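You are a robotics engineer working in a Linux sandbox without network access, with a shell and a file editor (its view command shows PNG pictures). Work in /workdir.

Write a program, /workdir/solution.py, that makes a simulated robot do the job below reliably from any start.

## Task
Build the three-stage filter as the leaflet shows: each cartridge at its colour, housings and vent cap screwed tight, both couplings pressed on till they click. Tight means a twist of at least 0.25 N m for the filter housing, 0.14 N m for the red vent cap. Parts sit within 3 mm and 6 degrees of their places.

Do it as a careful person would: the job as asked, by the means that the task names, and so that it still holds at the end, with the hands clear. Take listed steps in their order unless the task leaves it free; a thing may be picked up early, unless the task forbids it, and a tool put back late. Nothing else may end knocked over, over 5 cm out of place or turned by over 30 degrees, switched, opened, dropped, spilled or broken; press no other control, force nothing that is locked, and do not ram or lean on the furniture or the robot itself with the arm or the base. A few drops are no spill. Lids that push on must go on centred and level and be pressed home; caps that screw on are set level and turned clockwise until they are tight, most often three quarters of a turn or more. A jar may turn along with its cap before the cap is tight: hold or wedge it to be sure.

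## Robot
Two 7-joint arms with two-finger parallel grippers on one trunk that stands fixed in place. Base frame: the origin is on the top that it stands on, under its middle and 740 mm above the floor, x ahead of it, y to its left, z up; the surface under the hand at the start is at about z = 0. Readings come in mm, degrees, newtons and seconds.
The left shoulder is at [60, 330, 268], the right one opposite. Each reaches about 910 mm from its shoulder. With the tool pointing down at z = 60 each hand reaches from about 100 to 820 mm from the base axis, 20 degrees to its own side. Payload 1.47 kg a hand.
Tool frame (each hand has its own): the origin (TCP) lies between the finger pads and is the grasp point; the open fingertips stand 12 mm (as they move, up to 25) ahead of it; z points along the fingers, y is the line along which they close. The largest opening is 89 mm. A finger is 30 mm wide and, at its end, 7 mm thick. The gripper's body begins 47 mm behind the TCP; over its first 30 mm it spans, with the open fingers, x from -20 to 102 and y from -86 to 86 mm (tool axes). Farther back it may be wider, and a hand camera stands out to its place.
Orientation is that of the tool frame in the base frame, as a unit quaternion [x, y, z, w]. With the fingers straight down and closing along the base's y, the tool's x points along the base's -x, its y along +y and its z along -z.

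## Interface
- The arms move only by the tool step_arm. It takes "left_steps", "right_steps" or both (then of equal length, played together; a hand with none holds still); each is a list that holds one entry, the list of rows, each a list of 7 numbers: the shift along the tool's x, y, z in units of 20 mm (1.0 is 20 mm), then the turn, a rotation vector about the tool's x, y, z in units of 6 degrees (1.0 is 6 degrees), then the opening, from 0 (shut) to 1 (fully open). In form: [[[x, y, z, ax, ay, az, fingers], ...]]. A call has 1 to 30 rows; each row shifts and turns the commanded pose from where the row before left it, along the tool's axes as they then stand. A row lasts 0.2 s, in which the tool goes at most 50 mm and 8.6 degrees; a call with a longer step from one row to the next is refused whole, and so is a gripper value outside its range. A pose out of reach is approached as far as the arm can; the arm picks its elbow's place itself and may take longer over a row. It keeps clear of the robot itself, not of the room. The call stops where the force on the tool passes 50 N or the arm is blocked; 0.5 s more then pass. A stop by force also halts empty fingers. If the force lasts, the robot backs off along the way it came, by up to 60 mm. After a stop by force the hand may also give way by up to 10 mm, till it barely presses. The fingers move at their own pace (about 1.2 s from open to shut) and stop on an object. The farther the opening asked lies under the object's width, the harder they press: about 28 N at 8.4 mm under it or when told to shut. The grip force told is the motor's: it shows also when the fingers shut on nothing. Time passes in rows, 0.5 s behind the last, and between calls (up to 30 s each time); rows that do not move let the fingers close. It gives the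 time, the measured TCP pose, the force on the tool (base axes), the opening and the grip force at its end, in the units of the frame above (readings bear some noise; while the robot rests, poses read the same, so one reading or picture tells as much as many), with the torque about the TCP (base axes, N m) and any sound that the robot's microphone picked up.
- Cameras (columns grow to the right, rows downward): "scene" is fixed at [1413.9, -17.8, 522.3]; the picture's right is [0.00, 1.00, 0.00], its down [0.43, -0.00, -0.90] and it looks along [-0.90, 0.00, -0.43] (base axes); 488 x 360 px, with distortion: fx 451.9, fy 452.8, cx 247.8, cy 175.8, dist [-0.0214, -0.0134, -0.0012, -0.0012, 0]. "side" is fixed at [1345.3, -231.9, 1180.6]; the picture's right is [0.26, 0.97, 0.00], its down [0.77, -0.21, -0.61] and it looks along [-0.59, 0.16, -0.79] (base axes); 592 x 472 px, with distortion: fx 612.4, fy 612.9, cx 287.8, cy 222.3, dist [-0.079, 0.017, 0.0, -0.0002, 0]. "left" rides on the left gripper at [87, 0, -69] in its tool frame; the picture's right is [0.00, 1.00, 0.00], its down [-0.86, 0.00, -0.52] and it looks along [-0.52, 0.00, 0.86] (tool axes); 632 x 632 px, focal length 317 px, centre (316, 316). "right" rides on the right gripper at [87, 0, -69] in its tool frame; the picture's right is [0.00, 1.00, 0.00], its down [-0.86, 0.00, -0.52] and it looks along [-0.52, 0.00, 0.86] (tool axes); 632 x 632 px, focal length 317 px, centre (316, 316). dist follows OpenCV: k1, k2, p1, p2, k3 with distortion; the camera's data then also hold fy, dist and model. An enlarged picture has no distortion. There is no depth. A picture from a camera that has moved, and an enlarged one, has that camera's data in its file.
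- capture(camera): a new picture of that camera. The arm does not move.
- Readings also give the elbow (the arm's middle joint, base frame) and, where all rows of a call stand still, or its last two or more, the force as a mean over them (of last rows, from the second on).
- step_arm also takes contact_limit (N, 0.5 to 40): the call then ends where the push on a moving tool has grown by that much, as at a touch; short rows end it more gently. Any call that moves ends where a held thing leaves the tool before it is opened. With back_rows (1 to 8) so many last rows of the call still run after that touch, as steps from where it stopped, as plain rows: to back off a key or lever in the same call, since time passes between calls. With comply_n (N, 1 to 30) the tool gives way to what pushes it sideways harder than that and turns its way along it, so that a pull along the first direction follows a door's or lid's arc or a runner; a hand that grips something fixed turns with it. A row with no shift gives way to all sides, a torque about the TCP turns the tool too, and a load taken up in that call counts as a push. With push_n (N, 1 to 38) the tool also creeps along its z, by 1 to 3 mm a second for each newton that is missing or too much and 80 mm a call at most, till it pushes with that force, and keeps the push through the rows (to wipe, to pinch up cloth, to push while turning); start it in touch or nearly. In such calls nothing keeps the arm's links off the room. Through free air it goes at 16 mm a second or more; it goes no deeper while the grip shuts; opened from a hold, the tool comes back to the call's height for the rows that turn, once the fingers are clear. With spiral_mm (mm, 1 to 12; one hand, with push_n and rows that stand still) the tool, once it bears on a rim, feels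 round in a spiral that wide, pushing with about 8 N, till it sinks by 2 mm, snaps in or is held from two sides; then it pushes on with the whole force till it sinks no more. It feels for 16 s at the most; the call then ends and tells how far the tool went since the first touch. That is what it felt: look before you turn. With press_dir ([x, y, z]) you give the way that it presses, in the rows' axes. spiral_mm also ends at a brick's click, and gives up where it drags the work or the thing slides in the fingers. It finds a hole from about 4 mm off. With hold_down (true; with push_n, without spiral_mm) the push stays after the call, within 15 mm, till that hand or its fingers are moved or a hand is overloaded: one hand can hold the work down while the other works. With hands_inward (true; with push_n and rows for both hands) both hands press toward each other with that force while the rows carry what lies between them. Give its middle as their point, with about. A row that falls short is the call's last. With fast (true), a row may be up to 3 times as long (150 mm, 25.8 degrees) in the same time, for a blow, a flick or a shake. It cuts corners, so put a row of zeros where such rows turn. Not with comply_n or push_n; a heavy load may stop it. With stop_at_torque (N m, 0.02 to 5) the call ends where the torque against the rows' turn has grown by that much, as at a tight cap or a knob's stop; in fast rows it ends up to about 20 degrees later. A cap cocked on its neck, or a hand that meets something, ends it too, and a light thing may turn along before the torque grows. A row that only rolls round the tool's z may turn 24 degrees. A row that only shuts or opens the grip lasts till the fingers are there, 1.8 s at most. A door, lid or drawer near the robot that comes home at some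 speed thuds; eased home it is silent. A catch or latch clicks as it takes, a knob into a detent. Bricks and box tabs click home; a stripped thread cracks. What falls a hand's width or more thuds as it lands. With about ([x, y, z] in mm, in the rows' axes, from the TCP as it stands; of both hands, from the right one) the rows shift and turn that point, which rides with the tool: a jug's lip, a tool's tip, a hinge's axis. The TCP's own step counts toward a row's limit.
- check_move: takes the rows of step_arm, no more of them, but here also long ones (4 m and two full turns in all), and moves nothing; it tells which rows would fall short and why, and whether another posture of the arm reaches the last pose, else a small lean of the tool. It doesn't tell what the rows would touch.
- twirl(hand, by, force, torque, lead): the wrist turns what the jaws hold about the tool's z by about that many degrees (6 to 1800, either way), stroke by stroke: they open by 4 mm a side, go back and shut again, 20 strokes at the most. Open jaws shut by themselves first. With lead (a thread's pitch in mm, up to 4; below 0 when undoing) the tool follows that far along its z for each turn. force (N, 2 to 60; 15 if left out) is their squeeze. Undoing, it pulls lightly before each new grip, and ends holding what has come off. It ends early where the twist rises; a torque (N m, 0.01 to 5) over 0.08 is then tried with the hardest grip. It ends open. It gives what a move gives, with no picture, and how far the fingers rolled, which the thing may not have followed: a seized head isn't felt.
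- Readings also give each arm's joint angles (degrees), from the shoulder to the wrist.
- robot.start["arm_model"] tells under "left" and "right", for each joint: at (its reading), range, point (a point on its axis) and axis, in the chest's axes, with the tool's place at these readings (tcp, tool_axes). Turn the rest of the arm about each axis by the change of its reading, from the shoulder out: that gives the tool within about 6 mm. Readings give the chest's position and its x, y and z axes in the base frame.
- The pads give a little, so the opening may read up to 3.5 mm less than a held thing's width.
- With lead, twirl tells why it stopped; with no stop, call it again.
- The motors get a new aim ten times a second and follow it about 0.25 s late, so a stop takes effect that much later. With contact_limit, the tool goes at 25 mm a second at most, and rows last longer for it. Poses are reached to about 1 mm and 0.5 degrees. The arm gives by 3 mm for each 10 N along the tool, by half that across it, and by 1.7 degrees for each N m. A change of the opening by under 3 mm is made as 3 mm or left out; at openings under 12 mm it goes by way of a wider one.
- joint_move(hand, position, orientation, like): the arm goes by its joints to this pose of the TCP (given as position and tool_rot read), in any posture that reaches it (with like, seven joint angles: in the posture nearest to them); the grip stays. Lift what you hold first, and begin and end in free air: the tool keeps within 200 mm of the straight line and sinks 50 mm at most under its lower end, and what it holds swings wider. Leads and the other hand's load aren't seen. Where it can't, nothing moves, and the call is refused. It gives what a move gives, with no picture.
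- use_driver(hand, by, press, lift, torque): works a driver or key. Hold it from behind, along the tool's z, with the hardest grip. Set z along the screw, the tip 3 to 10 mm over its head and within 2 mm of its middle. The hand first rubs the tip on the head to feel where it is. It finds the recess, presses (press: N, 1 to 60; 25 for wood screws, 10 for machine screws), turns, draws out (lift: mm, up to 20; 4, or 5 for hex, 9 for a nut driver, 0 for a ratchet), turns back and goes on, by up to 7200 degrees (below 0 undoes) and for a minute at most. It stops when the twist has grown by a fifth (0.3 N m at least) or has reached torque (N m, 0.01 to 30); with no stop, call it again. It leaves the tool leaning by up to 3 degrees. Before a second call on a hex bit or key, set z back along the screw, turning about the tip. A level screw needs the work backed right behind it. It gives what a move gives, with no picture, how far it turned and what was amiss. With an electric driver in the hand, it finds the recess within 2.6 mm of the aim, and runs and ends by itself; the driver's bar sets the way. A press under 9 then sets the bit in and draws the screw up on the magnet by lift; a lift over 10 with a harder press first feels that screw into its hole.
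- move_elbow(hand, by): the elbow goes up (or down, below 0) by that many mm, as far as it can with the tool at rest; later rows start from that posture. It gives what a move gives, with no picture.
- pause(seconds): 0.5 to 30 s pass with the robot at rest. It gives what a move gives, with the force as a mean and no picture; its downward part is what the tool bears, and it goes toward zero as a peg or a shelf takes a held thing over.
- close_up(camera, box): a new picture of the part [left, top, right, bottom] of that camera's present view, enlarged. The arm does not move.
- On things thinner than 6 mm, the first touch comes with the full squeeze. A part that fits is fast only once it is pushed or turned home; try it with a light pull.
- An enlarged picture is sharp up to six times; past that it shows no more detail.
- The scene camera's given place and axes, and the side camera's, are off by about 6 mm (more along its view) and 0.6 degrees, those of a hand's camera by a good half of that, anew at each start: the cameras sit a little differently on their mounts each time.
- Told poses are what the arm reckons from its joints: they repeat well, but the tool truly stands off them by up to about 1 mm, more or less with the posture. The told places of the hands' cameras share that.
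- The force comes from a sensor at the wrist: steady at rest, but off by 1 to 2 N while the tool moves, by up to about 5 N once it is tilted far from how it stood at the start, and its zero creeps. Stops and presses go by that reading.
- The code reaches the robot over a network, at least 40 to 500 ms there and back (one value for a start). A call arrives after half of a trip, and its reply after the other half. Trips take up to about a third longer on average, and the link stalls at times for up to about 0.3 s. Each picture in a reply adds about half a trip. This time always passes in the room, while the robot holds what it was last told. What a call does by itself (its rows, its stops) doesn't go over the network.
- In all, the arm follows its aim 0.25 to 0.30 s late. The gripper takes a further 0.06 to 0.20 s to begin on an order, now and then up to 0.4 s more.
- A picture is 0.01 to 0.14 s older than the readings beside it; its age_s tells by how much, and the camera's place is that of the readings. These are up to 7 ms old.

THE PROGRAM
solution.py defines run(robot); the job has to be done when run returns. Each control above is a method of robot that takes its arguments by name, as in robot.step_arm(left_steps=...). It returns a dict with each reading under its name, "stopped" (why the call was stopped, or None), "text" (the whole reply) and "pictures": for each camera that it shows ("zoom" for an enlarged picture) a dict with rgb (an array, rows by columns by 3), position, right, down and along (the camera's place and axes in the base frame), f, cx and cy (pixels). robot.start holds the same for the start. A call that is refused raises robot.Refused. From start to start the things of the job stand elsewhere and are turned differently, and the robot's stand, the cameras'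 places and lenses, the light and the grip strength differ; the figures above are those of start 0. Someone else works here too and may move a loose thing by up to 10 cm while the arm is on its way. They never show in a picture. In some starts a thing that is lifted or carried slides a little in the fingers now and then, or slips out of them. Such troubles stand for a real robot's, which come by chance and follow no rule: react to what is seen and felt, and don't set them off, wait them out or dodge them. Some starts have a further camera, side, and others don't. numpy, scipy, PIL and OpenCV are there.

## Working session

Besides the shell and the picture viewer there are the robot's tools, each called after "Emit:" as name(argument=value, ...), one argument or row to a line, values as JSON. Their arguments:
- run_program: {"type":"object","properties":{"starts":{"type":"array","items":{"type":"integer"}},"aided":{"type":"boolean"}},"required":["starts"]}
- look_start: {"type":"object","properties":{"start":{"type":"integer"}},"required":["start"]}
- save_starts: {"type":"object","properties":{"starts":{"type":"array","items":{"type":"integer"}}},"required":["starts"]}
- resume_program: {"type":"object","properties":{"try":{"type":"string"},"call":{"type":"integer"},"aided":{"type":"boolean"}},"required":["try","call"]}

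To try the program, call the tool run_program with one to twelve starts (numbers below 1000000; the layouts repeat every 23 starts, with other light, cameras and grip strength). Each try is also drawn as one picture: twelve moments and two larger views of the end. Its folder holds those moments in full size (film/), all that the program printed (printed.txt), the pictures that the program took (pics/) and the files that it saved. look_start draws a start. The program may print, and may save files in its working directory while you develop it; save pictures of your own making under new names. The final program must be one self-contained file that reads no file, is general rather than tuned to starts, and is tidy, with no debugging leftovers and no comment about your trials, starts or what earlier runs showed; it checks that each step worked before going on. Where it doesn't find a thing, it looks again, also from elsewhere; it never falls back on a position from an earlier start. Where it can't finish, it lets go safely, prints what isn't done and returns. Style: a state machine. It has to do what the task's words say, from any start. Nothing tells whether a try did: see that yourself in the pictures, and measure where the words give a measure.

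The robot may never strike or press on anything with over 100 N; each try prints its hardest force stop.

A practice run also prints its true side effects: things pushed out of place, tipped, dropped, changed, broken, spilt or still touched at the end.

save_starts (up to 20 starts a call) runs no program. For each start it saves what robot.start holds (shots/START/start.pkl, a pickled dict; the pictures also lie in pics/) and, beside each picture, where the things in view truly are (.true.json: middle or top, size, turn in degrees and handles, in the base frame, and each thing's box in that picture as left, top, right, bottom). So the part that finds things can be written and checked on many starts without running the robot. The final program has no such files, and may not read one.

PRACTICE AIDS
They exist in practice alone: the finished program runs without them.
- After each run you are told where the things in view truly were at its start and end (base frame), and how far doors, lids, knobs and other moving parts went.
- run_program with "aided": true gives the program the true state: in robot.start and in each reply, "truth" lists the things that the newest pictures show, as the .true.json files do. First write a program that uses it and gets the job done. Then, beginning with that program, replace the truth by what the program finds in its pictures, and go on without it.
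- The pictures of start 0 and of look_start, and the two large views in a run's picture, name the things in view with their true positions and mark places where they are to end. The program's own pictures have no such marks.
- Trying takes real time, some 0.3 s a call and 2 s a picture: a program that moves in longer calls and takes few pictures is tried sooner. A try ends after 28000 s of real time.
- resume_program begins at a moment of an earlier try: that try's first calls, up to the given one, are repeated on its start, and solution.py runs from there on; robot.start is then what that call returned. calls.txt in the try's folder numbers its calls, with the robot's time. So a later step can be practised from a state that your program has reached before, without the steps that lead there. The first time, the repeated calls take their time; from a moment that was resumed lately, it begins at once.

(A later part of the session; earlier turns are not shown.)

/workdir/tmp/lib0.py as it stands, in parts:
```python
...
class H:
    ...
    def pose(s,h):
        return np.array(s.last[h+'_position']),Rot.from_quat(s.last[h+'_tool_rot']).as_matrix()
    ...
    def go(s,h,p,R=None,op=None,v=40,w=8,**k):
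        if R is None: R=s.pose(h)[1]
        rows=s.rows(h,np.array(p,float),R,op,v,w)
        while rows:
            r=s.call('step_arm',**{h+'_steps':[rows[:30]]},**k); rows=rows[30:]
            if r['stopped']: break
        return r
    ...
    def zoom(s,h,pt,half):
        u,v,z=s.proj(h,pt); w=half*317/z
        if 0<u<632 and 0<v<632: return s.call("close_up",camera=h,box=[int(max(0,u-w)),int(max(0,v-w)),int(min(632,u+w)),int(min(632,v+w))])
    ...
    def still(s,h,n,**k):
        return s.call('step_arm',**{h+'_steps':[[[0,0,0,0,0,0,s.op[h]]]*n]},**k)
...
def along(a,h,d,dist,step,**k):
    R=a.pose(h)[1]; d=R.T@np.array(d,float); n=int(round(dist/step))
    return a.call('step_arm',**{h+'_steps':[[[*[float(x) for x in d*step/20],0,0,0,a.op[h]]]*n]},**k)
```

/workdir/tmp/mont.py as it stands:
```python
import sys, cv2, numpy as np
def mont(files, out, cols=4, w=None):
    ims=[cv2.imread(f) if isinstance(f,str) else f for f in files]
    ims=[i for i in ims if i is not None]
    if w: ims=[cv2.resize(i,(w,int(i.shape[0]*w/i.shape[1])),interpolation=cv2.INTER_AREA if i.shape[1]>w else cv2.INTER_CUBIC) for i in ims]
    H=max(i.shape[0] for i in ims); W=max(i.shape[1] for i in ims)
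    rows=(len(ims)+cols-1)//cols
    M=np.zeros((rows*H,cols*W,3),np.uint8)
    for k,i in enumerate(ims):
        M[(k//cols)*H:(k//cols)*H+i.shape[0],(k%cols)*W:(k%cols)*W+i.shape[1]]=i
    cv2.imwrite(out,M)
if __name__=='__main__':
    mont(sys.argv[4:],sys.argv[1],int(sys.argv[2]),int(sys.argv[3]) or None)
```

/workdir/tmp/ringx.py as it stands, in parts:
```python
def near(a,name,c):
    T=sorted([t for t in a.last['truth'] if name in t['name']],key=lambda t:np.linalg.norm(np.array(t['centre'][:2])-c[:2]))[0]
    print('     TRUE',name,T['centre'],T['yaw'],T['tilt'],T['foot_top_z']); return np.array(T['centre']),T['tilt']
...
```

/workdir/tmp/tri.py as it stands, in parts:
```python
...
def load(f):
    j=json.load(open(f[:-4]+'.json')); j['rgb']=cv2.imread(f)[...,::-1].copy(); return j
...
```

View /workdir/tmp/m1.png

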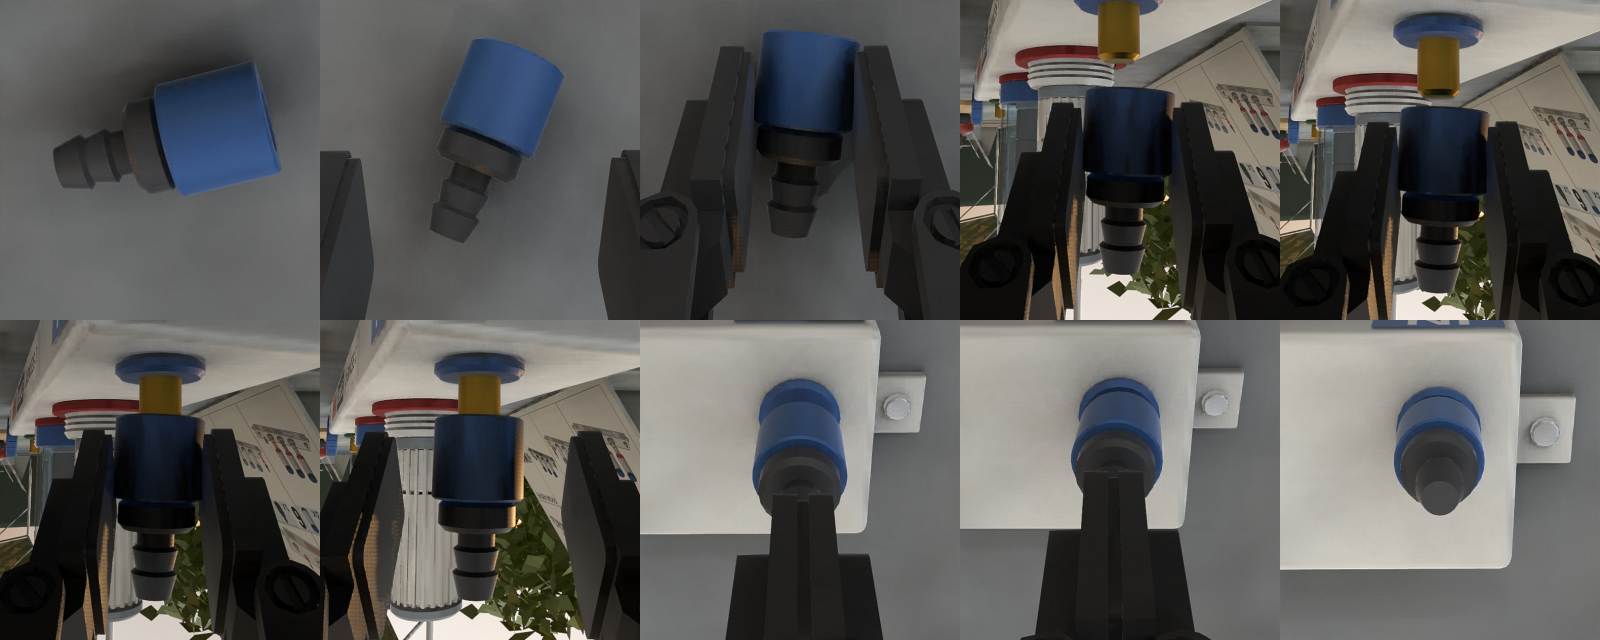

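```bash
cd /workdir; ls; ls tmp; cat tmp/lib0.py; cat tmp/kin.py; cat tmp/hx.py; cat tmp/ringx.py; cat tmp/mk.sh tmp/show.sh
```

```text
pics
runs
shots
solution.py
src
start0
tmp
ba.py
ba0.json
ba2.py
c1.png
cols.py
hx.py
kin.py
kin_test.py
lib0.py
m1.png
m2.png
mk.sh
mont.py
ringx.py
show.sh
tri.py
truth.py
import numpy as np, time, cv2
from scipy.spatial.transform import Rotation as Rot
def Rz(a): return Rot.from_euler('z',a,degrees=True).as_matrix()
DOWN=np.diag([-1.,1,-1])
def down(yaw,tilt=0):
    return Rz(yaw)@DOWN@Rot.from_euler('y',tilt,degrees=True).as_matrix()
class H:
    def __init__(s,robot):
        s.r=robot; s.last=dict(robot.start); s.op={'left':1.,'right':1.}
    def pose(s,h):
        return np.array(s.last[h+'_position']),Rot.from_quat(s.last[h+'_tool_rot']).as_matrix()
    def call(s,name,**k):
        t=time.time()
        r=getattr(s.r,name)(**k); s.last.update(r)
        h=k.get('hand') or ('left' if 'left_steps' in k else 'right')
        if name not in('close_up','capture'):
            print(name[:5],{a:b for a,b in k.items() if 'steps' not in a and a not in('like','orientation','position','hand')} or '','->',(r.get('stopped') or '')[:70],r.get('t'),r.get(h+'_position'),'F',r.get(h+'_contact_force'),'Tz',r.get(h+'_torque')[2],'op',r.get(h+'_opening'),r.get(h+'_gripper_force'),[l for l in r['text'].split('\n') if not l.startswith(('left_','right_','chest','t:','right joints','left joints','stopped'))] or '')
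        return r
    def rows(s,h,p,R,op=None,v=40,w=8):
        p0,R0=s.pose(h)
        if op is not None: s.op[h]=op
        rv=Rot.from_matrix(R0.T@R).as_rotvec()
        n=max(1,int(np.ceil(max(np.linalg.norm(p-p0)/v,np.degrees(np.linalg.norm(rv))/w))))
        rows=[];Rc=R0
        for i in range(n):
            rows.append([float(x) for x in list(Rc.T@(p-p0)/n/20)+list(np.degrees(rv)/n/6)+[s.op[h]]])
            Rc=Rc@Rot.from_rotvec(rv/n).as_matrix()
        return rows
    def go(s,h,p,R=None,op=None,v=40,w=8,**k):
        if R is None: R=s.pose(h)[1]
        rows=s.rows(h,np.array(p,float),R,op,v,w)
        while rows:
            r=s.call('step_arm',**{h+'_steps':[rows[:30]]},**k); rows=rows[30:]
            if r['stopped']: break
        return r
    def grip(s,h,op):
        s.op[h]=op
        return s.call('step_arm',**{h+'_steps':[[[0,0,0,0,0,0,op]]]})
    def lookat(s,h,pt,R,d):
        al=R@np.array([-0.5177,0,0.8555]); c=np.array(pt)-al*d
        return s.go(h,c-R@np.array([87,0,-69.]),R)
    def proj(s,h,pt):
        p,R=s.pose(h); c=p+R@np.array([87,0,-69.]); q=R.T@(np.array(pt)-c)
        x,y,z=q[1],q@[-.8555,0,-.5177],q@[-.5177,0,.8555]
        return 316+317*x/z,316+317*y/z,z
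    def zoom(s,h,pt,half):
        u,v,z=s.proj(h,pt); w=half*317/z
        if 0<u<632 and 0<v<632: return s.call("close_up",camera=h,box=[int(max(0,u-w)),int(max(0,v-w)),int(min(632,u+w)),int(min(632,v+w))])
    def jm(s,h,p,R):
        q=Kin(h).best(np.array(p,float),R,np.array(s.last[h+'_joint angles']))
        if q is None: print('NO IK',p); return
        try:
            return s.call('joint_move',hand=h,position=[round(float(x),2) for x in p],orientation=[round(float(x),5) for x in Rot.from_matrix(R).as_quat()],like=[round(float(x),1) for x in q])
        except s.r.Refused as e: print('REFUSED',e)
    def jlook(s,h,pt,R,d):
        al=R@np.array([-0.5177,0,0.8555]); c=np.array(pt)-al*d
        return s.jm(h,c-R@np.array([87,0,-69.]),R)

    def still(s,h,n,**k):
        return s.call('step_arm',**{h+'_steps':[[[0,0,0,0,0,0,s.op[h]]]*n]},**k)
    def truth(s,*names):
        for t in s.last.get('truth',[]):
            if any(n in t['name'] for n in names): print('   TRUE',t['name'],t['centre'],t['yaw'],t['tilt'],t['foot_top_z'])
def tip(w): return 12+np.sqrt(55**2-(w/2-8.935)**2)-42.04
def where(a,name,near=None):
    T=[t for t in a.last['truth'] if name in t['name']]
    if near is not None: T.sort(key=lambda t:np.linalg.norm(np.array(t['centre'][:2])-near[:2]))
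    return np.array(T[0]['centre'])
def fine(a,h,p,R,n=3):
    for i in range(n):
        e=np.array(p)-a.pose(h)[0]
        if np.linalg.norm(e)<0.3: break
        a.go(h,p,R,v=2)
def along(a,h,d,dist,step,**k):
    R=a.pose(h)[1]; d=R.T@np.array(d,float); n=int(round(dist/step))
    return a.call('step_arm',**{h+'_steps':[[[*[float(x) for x in d*step/20],0,0,0,a.op[h]]]*n]},**k)
import numpy as np
from scipy.spatial.transform import Rotation as Rot
def rot_z(a):
    a=np.asarray(a,float);c,s=np.cos(a),np.sin(a);M=np.zeros(a.shape+(3,3))
    M[...,0,0]=c;M[...,0,1]=-s;M[...,1,0]=s;M[...,1,1]=c;M[...,2,2]=1;return M
def rot_y(a):
    a=np.asarray(a,float);c,s=np.cos(a),np.sin(a);M=np.zeros(a.shape+(3,3))
    M[...,0,0]=c;M[...,0,2]=s;M[...,2,0]=-s;M[...,2,2]=c;M[...,1,1]=1;return M
def unit(v): return v/np.linalg.norm(v,axis=-1,keepdims=True)
UP=np.array([52.5,0,293.]);FORE=np.array([-77.5,0,342.5]);HAND=np.array([-76.,0,246.8]);FLIP=np.diag([-1.,-1,1])
LO=np.array([-175,-116,-175,-3,-175,-95,-175.]);HI=np.array([175,118,175,181,175,178,175.])
class Kin:
    def __init__(s,hand):
        k=-1 if hand=='left' else 1
        s.S=np.array([60,-330.*k,268]);s.sign=np.array([k,1,k,1,k,1,k])
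    def fk(s,q):
        a=np.radians(np.asarray(q,float)*s.sign)
        R3=rot_z(a[...,0])@rot_y(a[...,1])@rot_z(a[...,2]);R4=R3@rot_y(a[...,3])
        R6=R4@rot_z(a[...,4])@rot_y(a[...,5])
        E=s.S+R3@UP;W=E+R4@FORE
        return W+R6@HAND,R6@rot_z(a[...,6])@FLIP,E,W
    def ik(s,p,R,q7=None):
        a7=np.radians(np.arange(-174,175,1.) if q7 is None else q7)
        R6=R@FLIP@rot_z(-a7);D=p-R6@HAND-s.S;d=np.linalg.norm(D,axis=1)
        lu,lf=np.linalg.norm(UP),np.linalg.norm(FORE)
        c=(d*d-lu*lu-lf*lf)/(2*lu*lf);ok=abs(c)<1
        a7,R6,D,d,c=a7[ok],R6[ok],D[ok],d[ok],c[ok]
        a4=np.arccos(c)+np.arctan2(UP[0],UP[2])-np.arctan2(FORE[0],FORE[2])
        D4=rot_y(-a4)@UP+FORE
        D6=np.einsum('nji,nj->ni',R6,D)
        s5=-D6[:,1]/D4[:,0];ok=abs(s5)<1
        a7,R6,a4,D4,D6,s5=a7[ok],R6[ok],a4[ok],D4[ok],D6[ok],s5[ok]
        out=[]
        for a5 in(np.arcsin(s5),np.pi-np.arcsin(s5)):
            a6=np.arctan2(D4[:,0]*np.cos(a5),D4[:,2])-np.arctan2(D6[:,0],D6[:,2])
            R3=R6@rot_y(-a6)@rot_z(-a5)@rot_y(-a4)
            for k in(1,-1):
                a2=k*np.arccos(np.clip(R3[:,2,2],-1,1))
                out.append(np.stack([np.arctan2(k*R3[:,1,2],k*R3[:,0,2]),a2,np.arctan2(k*R3[:,2,1],-k*R3[:,2,0]),a4,a5,a6,a7],1))
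        q=np.degrees(np.concatenate(out))*s.sign
        mid=(LO+HI)/2;q=(q-mid+180)%360-180+mid
        return q[((q>LO+2)&(q<HI-2)).all(1)]
    def best(s,p,R,near=None):
        q=s.ik(p,R)
        if not len(q): return None
        _,_,E,W=s.fk(q)
        m=np.minimum(q-LO,HI-q)
        cost=-E[:,2]/100+(np.maximum(0,25-m)**2).sum(1)/300+(abs(q[:,2])+abs(q[:,4]))/100
        if near is not None: cost+=np.linalg.norm(q-near,axis=1)/200
        return q[cost.argmin()]
if __name__=='__main__':
    import time
    np.set_printoptions(precision=1,suppress=True,linewidth=160)
    for h,q in(('right',[152.9, -97.8, -37.4, 99.7, -90.5, 143.1, -170.3]),('left',[49.6, -56.4, -30.1, 121.2, -26.2, 109.0, -157.3])):
        K=Kin(h);p,R,E,W=K.fk(q);t=time.time();Q=K.ik(p,R);print(time.time()-t,p,E,len(Q))
        P,RR,_,_=K.fk(Q);print(abs(P-p).max(),abs(RR-R).max(),K.best(p,R))
def bluepts(a,h,c,half,z):
    P=a.zoom(h,c,half)['pictures']['zoom']; I=np.log(P['rgb'].astype(float)+8)
    v,u=np.nonzero(I[...,2]-I[...,0]>.55)
    d=np.outer((u+.5-P['cx'])/P['f'],P['right'])+np.outer((v+.5-P['cy'])/P['f'],P['down'])+P['along']
    o=np.array(P['position']); return (o+d*((z-o[2])/d[:,2])[:,None])[:,:2]
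def grasp(ax,al,side):
    z=-np.array([0,0,1.])*np.cos(np.radians(al))-ax*np.sin(np.radians(al)); y=np.cross(ax,[0,0,1.])*side
    return np.stack([np.cross(y,z),y,z],1)
def upright(R,ax,head):
    y=np.cross(ax,[0,0,1.]); R=rv(y,90)@R
    cur=np.degrees(np.arctan2(R[1,2],R[0,2])); return Rz(head-cur)@R
def near(a,name,c):
    T=sorted([t for t in a.last['truth'] if name in t['name']],key=lambda t:np.linalg.norm(np.array(t['centre'][:2])-c[:2]))[0]
    print('     TRUE',name,T['centre'],T['yaw'],T['tilt'],T['foot_top_z']); return np.array(T['centre']),T['tilt']
def rv(ax,deg): return Rot.from_rotvec(np.array(ax)*np.radians(deg)).as_matrix()
def ringx(a,h,c,b,rel):
    ring=lambda c:near(a,'ring',c)
    c=np.array([*c,20.5]); R=down(84); s=R[:,1]*np.sign(R[0,1])
    a.grip(h,66/89); a.jm(h,[*c[:2],110],R); a.zoom(h,c,50); c[:2]=ring(c)[0][:2]-[.5,0]
    a.go(h,[*c[:2],15.5+tip(58)],R,v=15); a.grip(h,52/89)
    p0,R0=a.pose(h); piv=c+s*25-[0,0,2.5]; ax=np.cross([0,0,1],s)
    M=rv(ax,13); p1=piv+M@(p0-piv)-[0,0,.4]
    a.go(h,p1,M@R0,v=2,w=2.5)
    a.go(h,p1+s*10-[0,0,4],M@R0,v=2); a.zoom(h,c,50); ring(c)
    a.grip(h,64/89); a.zoom(h,c,50); c1,t=ring(c)
    along(a,h,[0,0,1],24,8); a.grip(h,24/89)
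    R1=rv(ax,t-rel)@R
    sd=R1[:,1]*np.sign(R1[0,1])
    edge=np.array([*(c1[:2]-[.5,0]),22.])-s*(15.3)
    p=edge-sd*6.5-R1[:,2]*tip(12)
    a.go(h,p+[0,0,15],R1,v=10,w=4); a.go(h,p+[0,0,3],R1,v=3); along(a,h,[0,0,-1],4,.25,contact_limit=.8); print('want',p)
    a.grip(h,0); a.zoom(h,c,50); ring(c)
    along(a,h,[0,0,1],80,8); a.zoom(h,c+[0,0,80],50); c2,t2=ring(c)
    p2,R2=a.pose(h); off=R2.T@(c2-[.7,0,0]-p2); print('off',off)
    R3=rv(ax,-t2)@R2
    B=np.array([b,40.55,52+2.5])
    a.go(h,B+[0,0,40]-R3@off,R3,v=20); a.go(h,B+[0,0,4]-R3@off,R3,v=6,contact_limit=2); a.zoom(h,B,50); ring(B)
    along(a,h,[0,0,-1],7.5,.5,contact_limit=1); a.zoom(h,B,50); ring(B)
    a.grip(h,16/89); a.zoom(h,B-[0,0,10],50); ring(B)
    along(a,h,[0,0,1],60,15)
#!/bin/bash
# usage: mk.sh < run-part
cd /workdir; (sed '/__main__/,$d' tmp/kin.py; cat tmp/lib0.py; cat) > solution.py
#!/bin/bash
# usage: show.sh [cols] [width] [pattern]
cd /workdir; d=$(ls -d runs/* | tail -1); date; echo $d
python3 tmp/mont.py tmp/m1.png ${1:-6} ${2:-320} $(ls $d/pics/*${3:-zoom}.png)
```

```bash
cd /workdir; tail -n 60 solution.py; tail -n 30 runs/022_start0/printed.txt; tail -n 25 runs/022_start0/calls.txt | cut -c1-200
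```

```text
def rv(ax,deg): return Rot.from_rotvec(np.array(ax)*np.radians(deg)).as_matrix()
def ringx(a,h,c,b,rel):
    ring=lambda c:near(a,'ring',c)
    c=np.array([*c,20.5]); R=down(84); s=R[:,1]*np.sign(R[0,1])
    a.grip(h,66/89); a.jm(h,[*c[:2],110],R); a.zoom(h,c,50); c[:2]=ring(c)[0][:2]-[.5,0]
    a.go(h,[*c[:2],15.5+tip(58)],R,v=15); a.grip(h,52/89)
    p0,R0=a.pose(h); piv=c+s*25-[0,0,2.5]; ax=np.cross([0,0,1],s)
    M=rv(ax,13); p1=piv+M@(p0-piv)-[0,0,.4]
    a.go(h,p1,M@R0,v=2,w=2.5)
    a.go(h,p1+s*10-[0,0,4],M@R0,v=2); a.zoom(h,c,50); ring(c)
    a.grip(h,64/89); a.zoom(h,c,50); c1,t=ring(c)
    along(a,h,[0,0,1],24,8); a.grip(h,24/89)
    R1=rv(ax,t-rel)@R
    sd=R1[:,1]*np.sign(R1[0,1])
    edge=np.array([*(c1[:2]-[.5,0]),22.])-s*(15.3)
    p=edge-sd*6.5-R1[:,2]*tip(12)
    a.go(h,p+[0,0,15],R1,v=10,w=4); a.go(h,p+[0,0,3],R1,v=3); along(a,h,[0,0,-1],4,.25,contact_limit=.8); print('want',p)
    a.grip(h,0); a.zoom(h,c,50); ring(c)
    along(a,h,[0,0,1],80,8); a.zoom(h,c+[0,0,80],50); c2,t2=ring(c)
    p2,R2=a.pose(h); off=R2.T@(c2-[.7,0,0]-p2); print('off',off)
    R3=rv(ax,-t2)@R2
    B=np.array([b,40.55,52+2.5])
    a.go(h,B+[0,0,40]-R3@off,R3,v=20); a.go(h,B+[0,0,4]-R3@off,R3,v=6,contact_limit=2); a.zoom(h,B,50); ring(B)
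    along(a,h,[0,0,-1],7.5,.5,contact_limit=1); a.zoom(h,B,50); ring(B)
    a.grip(h,16/89); a.zoom(h,B-[0,0,10],50); ring(B)
    along(a,h,[0,0,1],60,15)
def bluepts(a,h,c,half,z):
    P=a.zoom(h,c,half)['pictures']['zoom']; I=np.log(P['rgb'].astype(float)+8)
    v,u=np.nonzero(I[...,2]-I[...,0]>.55)
    d=np.outer((u+.5-P['cx'])/P['f'],P['right'])+np.outer((v+.5-P['cy'])/P['f'],P['down'])+P['along']
    o=np.array(P['position']); return (o+d*((z-o[2])/d[:,2])[:,None])[:,:2]
def grasp(ax,al,side):
    z=-np.array([0,0,1.])*np.cos(np.radians(al))-ax*np.sin(np.radians(al)); y=np.cross(ax,[0,0,1.])*side
    return np.stack([np.cross(y,z),y,z],1)
def upright(R,ax,head):
    y=np.cross(ax,[0,0,1.]); R=rv(y,90)@R
    cur=np.degrees(np.arctan2(R[1,2],R[0,2])); return Rz(head-cur)@R
def run(robot):
    a=H(robot); h='left'
    a.jm('right',[450,-350,330],down(170))
    c=np.array([196.5,36,12.5]); a.jlook(h,c,down(120),260); Q=bluepts(a,h,c,35,15); ax=c[:2]-Q.mean(0); ax=np.array([*ax/np.linalg.norm(ax),0]); print(ax,Q.mean(0))
    for side in(1,-1):
        R=grasp(ax,40,side)
        if R[2,0]>0: break
    R2=upright(R,ax,20); a.grip(h,45/89)
    g=c+ax*(11-23.5)-[0,0,.5]-R[:,2]*tip(25)
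    a.jm(h,g-R[:,2]*60+[0,0,120],R); a.go(h,g-R[:,2]*40,R,v=20); a.zoom(h,c,40); a.go(h,g,R,v=5,contact_limit=4); a.grip(h,0); a.zoom(h,c,40); c,t=near(a,'blue hose',c);g=a.pose(h)[0]
    a.go(h,g+[0,0,200],R,v=25); off=R.T@(c-g-[.5,0,0])
    B=np.array([299.02,28.55,55.6+23.5])
    a.jm(h,B+[0,0,130]-R2@off,R2); a.go(h,B+[0,0,10]-R2@off,R2,v=10); a.zoom(h,B,45); c1,t=near(a,'blue hose',B)
    a.go(h,a.pose(h)[0]+B+[.5,0,3]-c1,R2,v=2,contact_limit=4); a.zoom(h,B-[0,0,10],45); near(a,'blue hose',B)
    along(a,h,[0,0,-1],25,1,contact_limit=5); a.zoom(h,B-[0,0,15],45); near(a,'blue hose',B)
    a.grip(h,.5); a.zoom(h,B-[0,0,15],45); c1,t=near(a,'blue hose',B)
    along(a,h,-R2[:,2],40,10); along(a,h,[0,0,1],100,25); a.grip(h,0)
    R=down(90); a.jm(h,[*B[:2],200],R); a.go(h,[*B[:2],c1[2]+23.5+25+4],R,v=10)
    along(a,h,[0,0,-1],8,.5,contact_limit=3)
    for i in range(14):
        r=along(a,h,[0,0,-1],1.5,.5); a.zoom(h,B-[0,0,15],45); near(a,'blue hose',B)
        if r[h+'_contact_force'][2]>42: break
    along(a,h,[0,0,1],100,20); a.zoom(h,B-[0,0,15],45); near(a,'blue hose',B)
step_  ->  404.0 [299.7, 27.6, 122.2] F [0.2, -0.4, 2.6] Tz -0.02 op 0.0 22.2 
     TRUE blue hose [300.0, 27.0, 74.0] -145.0 2 [50.0, 98.0]
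step_  ->  405.8 [300.0, 27.4, 121.7] F [0.0, -0.3, 5.4] Tz -0.02 op 0.0 22.1 
     TRUE blue hose [300.0, 27.0, 73.0] -145.0 3 [49.0, 98.0]
step_  ->  407.7 [299.9, 27.2, 121.0] F [0.1, -0.2, 6.9] Tz -0.02 op 0.0 22.0 
     TRUE blue hose [300.0, 27.0, 73.0] -145.0 3 [49.0, 97.0]
step_  ->  409.7 [299.9, 26.9, 120.5] F [-0.1, -0.1, 8.3] Tz -0.01 op 0.0 22.5 
     TRUE blue hose [300.0, 27.0, 72.0] -145.0 3 [48.0, 97.0]
step_  ->  411.5 [299.8, 27.6, 117.2] F [0.3, 0.1, 5.1] Tz -0.01 op 0.0 22.6 
     TRUE blue hose [300.0, 27.0, 69.0] -145.0 3 [45.0, 93.0]
step_  ->  413.3 [300.0, 27.5, 117.1] F [0.0, 0.3, 7.4] Tz -0.02 op 0.0 22.2 
     TRUE blue hose [300.0, 27.0, 69.0] -145.0 3 [45.0, 93.0]
step_  ->  415.3 [300.1, 26.8, 116.6] F [-0.3, 0.6, 9.5] Tz -0.02 op 0.0 22.3 
     TRUE blue hose [300.0, 27.0, 68.0] -145.0 4 [44.0, 93.0]
step_  ->  417.2 [300.4, 26.0, 116.2] F [-0.6, 0.7, 10.8] Tz -0.02 op 0.0 22.1 
     TRUE blue hose [301.0, 26.0, 68.0] -145.0 5 [43.0, 93.0]
step_  ->  419.1 [300.2, 25.9, 116.0] F [-0.4, 0.9, 12.4] Tz -0.02 op 0.0 21.9 
     TRUE blue hose [300.0, 26.0, 68.0] -145.0 5 [43.0, 93.0]
step_  ->  421.0 [301.1, 25.7, 115.8] F [-1.4, 2.6, 17.2] Tz -0.03 op 0.0 22.0 
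     TRUE blue hose [301.0, 26.0, 68.0] -145.0 6 [43.0, 93.0]
step_  ->  422.9 [301.2, 25.7, 115.7] F [-1.8, 1.8, 18.7] Tz 0.0 op 0.0 21.9 
     TRUE blue hose [301.0, 26.0, 68.0] -145.0 6 [43.0, 93.0]
step_  ->  424.7 [301.5, 25.6, 115.6] F [-2.5, 2.6, 20.9] Tz 0.01 op 0.0 21.7 
     TRUE blue hose [301.0, 26.0, 68.0] -145.0 6 [43.0, 92.0]
step_  ->  426.6 [301.5, 25.2, 115.3] F [-2.0, 4.0, 24.6] Tz -0.03 op 0.0 22.0 
     TRUE blue hose [301.0, 26.0, 67.0] -145.0 7 [43.0, 92.0]
step_  ->  428.4 [301.7, 24.9, 115.2] F [-2.6, 4.7, 26.9] Tz -0.02 op 0.0 21.6 
     TRUE blue hose [301.0, 26.0, 67.0] -145.0 7 [42.0, 92.0]
step_  ->  430.6 [299.6, 27.7, 202.0] F [0.0, -0.4, 0.0] Tz -0.03 op 0.0 15.9 
     TRUE blue hose [300.0, 27.0, 67.0] -145.0 2 [43.0, 91.0]
181 408.1 s close_up
182 409.7 s step_arm
183 410.0 s close_up
184 411.5 s step_arm
185 411.8 s close_up
186 413.3 s step_arm
187 413.7 s close_up
188 415.3 s step_arm
189 415.6 s close_up
190 417.2 s step_arm
191 417.5 s close_up
192 419.1 s step_arm
193 419.4 s close_up
194 421.0 s step_arm
195 421.3 s close_up
196 422.9 s step_arm
197 423.1 s close_up
198 424.7 s step_arm
199 425.0 s close_up
200 426.6 s step_arm
201 426.9 s close_up
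202 428.4 s step_arm
203 428.7 s close_up
204 430.6 s step_arm
205 430.9 s close_up
```

```bash
cd /workdir; (cat tmp/ringx.py tmp/hx.py; cat <<'E'
def run(robot):
    a=H(robot); h='left'; a.op[h]=0
    B=np.array([299.02,28.55,55.6+23.5]); R=a.pose(h)[1]
    a.go(h,[299.5,27.5,91+25+3],R,v=10)
    for f in (20,30,38):
        r=a.still(h,10,push_n=f); a.zoom(h,B-[0,0,15],45); near(a,'blue hose',B)
    for i in range(4):
        r=along(a,h,[0,0,-1],2,.5); a.zoom(h,B-[0,0,15],45); near(a,'blue hose',B)
        if r[h+'_contact_force'][2]>42: break
    along(a,h,[0,0,1],100,20); a.zoom(h,B-[0,0,15],45); near(a,'blue hose',B)
E
) | tmp/mk.sh
```

```text
(no output)
```

Emit:
resume_program(
  try="022_start0",
  call=205,
  aided=true,
)

```text
start 0: the program ran to its end; ended at 450 s after 13 calls; force stops 0; side effects: none; picture: runs/023_start0/film.png
truly, at the start (base frame, mm): red seal ring middle [430.0, -57.0, 21.0], turned -6.0 degrees; white sediment cartridge middle [168.0, -73.0, 42.0], turned 154.0 degrees; red seal ring middle [515.0, -66.0, 21.0], turned -6.0 degrees; black carbon cartridge middle [345.0, -19.0, 42.0], turned 165.0 degrees; red seal ring middle [599.0, -75.0, 21.0], turned -6.0 degrees; orange ceramic cartridge middle [247.0, -98.0, 42.0], turned -162.0 degrees; filter housing middle [857.0, 59.0, 29.0], turned -76.0 degrees; filter housing middle [871.0, -83.0, 29.0], turned -77.0 degrees; filter housing middle [745.0, -193.0, 29.0], turned 42.0 degrees; blue hose coupling middle [197.0, 36.0, 13.0], turned 46.0 degrees; green hose coupling middle [188.0, 241.0, 13.0], turned -109.0 degrees; red vent cap middle [600.0, -209.0, 10.0], turned -119.0 degrees; filter leaflet middle [615.0, 300.0, 133.0],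 turned 12.0 degrees; seal board middle [515.0, -66.0, 11.0], turned -6.0 degrees
truly, at the end (base frame, mm): red seal ring middle [409.0, 40.0, 37.0], turned -5.0 degrees; white sediment cartridge middle [410.0, 40.0, 93.0], turned 154.0 degrees; red seal ring middle [500.0, 40.0, 37.0], turned -6.0 degrees; black carbon cartridge middle [500.0, 40.0, 93.0], turned 153.0 degrees; red seal ring middle [617.0, -72.0, 19.0], turned -12.0 degrees; orange ceramic cartridge middle [247.0, -98.0, 42.0], turned -162.0 degrees; filter housing middle [857.0, 59.0, 29.0], turned -76.0 degrees; filter housing middle [871.0, -83.0, 29.0], turned -77.0 degrees; filter housing middle [500.0, 40.0, 96.0], turned -112.0 degrees; blue hose coupling middle [300.0, 27.0, 67.0], turned -144.0 degrees; green hose coupling middle [188.0, 241.0, 13.0], turned -109.0 degrees; red vent cap middle [600.0, -209.0, 10.0], turned -119.0 degrees; seal board middle [523.0, -66.0, 11.0], turned -6.0 degrees; filter leaflet middle [615.0, 300.0, 133.0], turned 12.0 degrees
step_  ->  433.3 [299.3, 27.7, 119.1] F [0.1, -0.3, 0.2] Tz -0.03 op 0.0 15.7 
step_ {'push_n': 20} ->  436.1 [301.9, 24.9, 115.2] F [-3.6, 3.3, 21.5] Tz -0.01 op 0.0 21.8 
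     TRUE blue hose [301.0, 26.0, 67.0] -144.0 7 [42.0, 92.0]
step_ {'push_n': 30} ->  439.3 [302.7, 23.8, 115.1] F [-4.2, 6.6, 29.8] Tz -0.06 op 0.0 22.1 
     TRUE blue hose [302.0, 26.0, 67.0] -144.0 8 [42.0, 92.0]
step_ {'push_n': 38} ->  442.6 [302.8, 23.8, 115.0] F [-6.7, 9.7, 36.8] Tz 0.0 op 0.0 21.9 
     TRUE blue hose [302.0, 26.0, 67.0] -144.0 8 [42.0, 92.0]
step_  ->  444.6 [302.8, 23.9, 114.9] F [-8.1, 11.4, 41.2] Tz 0.0 op 0.0 22.0 
     TRUE blue hose [302.0, 26.0, 67.0] -144.0 8 [42.0, 92.0]
step_  ->  446.6 [302.9, 23.9, 114.9] F [-9.5, 13.3, 45.8] Tz 0.02 op 0.0 21.8 
     TRUE blue hose [302.0, 26.0, 67.0] -144.0 8 [42.0, 92.0]
step_  ->  449.0 [300.0, 26.9, 192.7] F [-0.1, -0.1, -0.3] Tz -0.03 op 0.0 15.9 
     TRUE blue hose [300.0, 27.0, 67.0] -144.0 2 [43.0, 91.0]
```

```bash
cd /workdir; grep -il "click\|sound\|heard" runs/*/printed.txt; grep -i "click\|sound\|heard" runs/*/printed.txt | cut -c1-300 | head; python3 - <<'E'
import json
t=json.load(open('shots/0/pics/000_side.true.json'))
print(type(t), t.keys() if isinstance(t,dict) else len(t))
for x in (t if isinstance(t,list) else t['things']): print(x)
E
tmp/show.sh 3 420
```

```text
<class 'dict'> dict_keys(['time_s', 'things'])
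{'name': 'red seal ring', 'centre': [430.0, -57.0, 21.0], 'size': [58.0, 58.0, 5.0], 'yaw': -6.0, 'tilt': 0, 'foot_top_z': [18.0, 23.0], 'box': [253, 199, 278, 220]}
{'name': 'white sediment cartridge', 'centre': [168.0, -73.0, 42.0], 'size': [35.0, 35.0, 84.0], 'yaw': 154.0, 'tilt': 0, 'foot_top_z': [0.0, 84.0], 'box': [228, 116, 244, 147]}
{'name': 'red seal ring', 'centre': [515.0, -66.0, 21.0], 'size': [58.0, 58.0, 5.0], 'yaw': -6.0, 'tilt': 0, 'foot_top_z': [18.0, 23.0], 'box': [258, 227, 283, 248]}
{'name': 'black carbon cartridge', 'centre': [345.0, -19.0, 42.0], 'size': [35.0, 35.0, 84.0], 'yaw': 165.0, 'tilt': 0, 'foot_top_z': [0.0, 84.0], 'box': [265, 159, 280, 191]}
{'name': 'red seal ring', 'centre': [599.0, -75.0, 21.0], 'size': [58.0, 58.0, 5.0], 'yaw': -6.0, 'tilt': 0, 'foot_top_z': [18.0, 23.0], 'box': [262, 256, 288, 279]}
{'name': 'orange ceramic cartridge', 'centre': [247.0, -98.0, 42.0], 'size': [35.0, 35.0, 84.0], 'yaw': -162.0, 'tilt': 0, 'foot_top_z': [0.0, 84.0], 'box': [225, 138, 241, 170]}
{'name': 'filter housing', 'centre': [857.0, 59.0, 29.0], 'size': [57.0, 57.0, 114.0], 'yaw': -76.0, 'tilt': 90, 'foot_top_z': [0.0, 57.0], 'box': [339, 330, 401, 374]}
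{'name': 'filter housing', 'centre': [871.0, -83.0, 29.0], 'size': [57.0, 57.0, 114.0], 'yaw': -77.0, 'tilt': 90, 'foot_top_z': [0.0, 57.0], 'box': [274, 353, 337, 398]}
{'name': 'filter housing', 'centre': [745.0, -193.0, 29.0], 'size': [57.0, 57.0, 114.0], 'yaw': 42.0, 'tilt': 90, 'foot_top_z': [0.0, 57.0], 'box': [210, 307, 267, 361]}
{'name': 'blue hose coupling', 'centre': [197.0, 36.0, 13.0], 'size': [25.0, 25.0, 47.0], 'yaw': 46.0, 'tilt': 90, 'foot_top_z': [0.0, 25.0], 'box': [269, 132, 287, 144]}
{'name': 'green hose coupling', 'centre': [188.0, 241.0, 13.0], 'size': [25.0, 25.0, 47.0], 'yaw': -109.0, 'tilt': 90, 'foot_top_z': [0.0, 25.0], 'box': [341, 119, 359, 128]}
{'name': 'red vent cap', 'centre': [600.0, -209.0, 10.0], 'size': [25.0, 25.0, 20.0], 'yaw': -119.0, 'tilt': 0, 'foot_top_z': [0.0, 20.0], 'box': [212, 277, 224, 288]}
{'name': 'filter leaflet', 'centre': [615.0, 300.0, 133.0], 'size': [420.0, 193.0, 265.0], 'yaw': 12.0, 'tilt': 0, 'foot_top_z': [0.0, 265.0], 'box': [350, 98, 542, 329]}
{'name': 'seal board', 'centre': [515.0, -66.0, 11.0], 'size': [250.0, 70.0, 22.0], 'yaw': -6.0, 'tilt': 0, 'foot_top_z': [0.0, 22.0], 'box': [250, 199, 293, 288]}
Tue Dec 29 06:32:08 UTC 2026
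runs/023_start0
```

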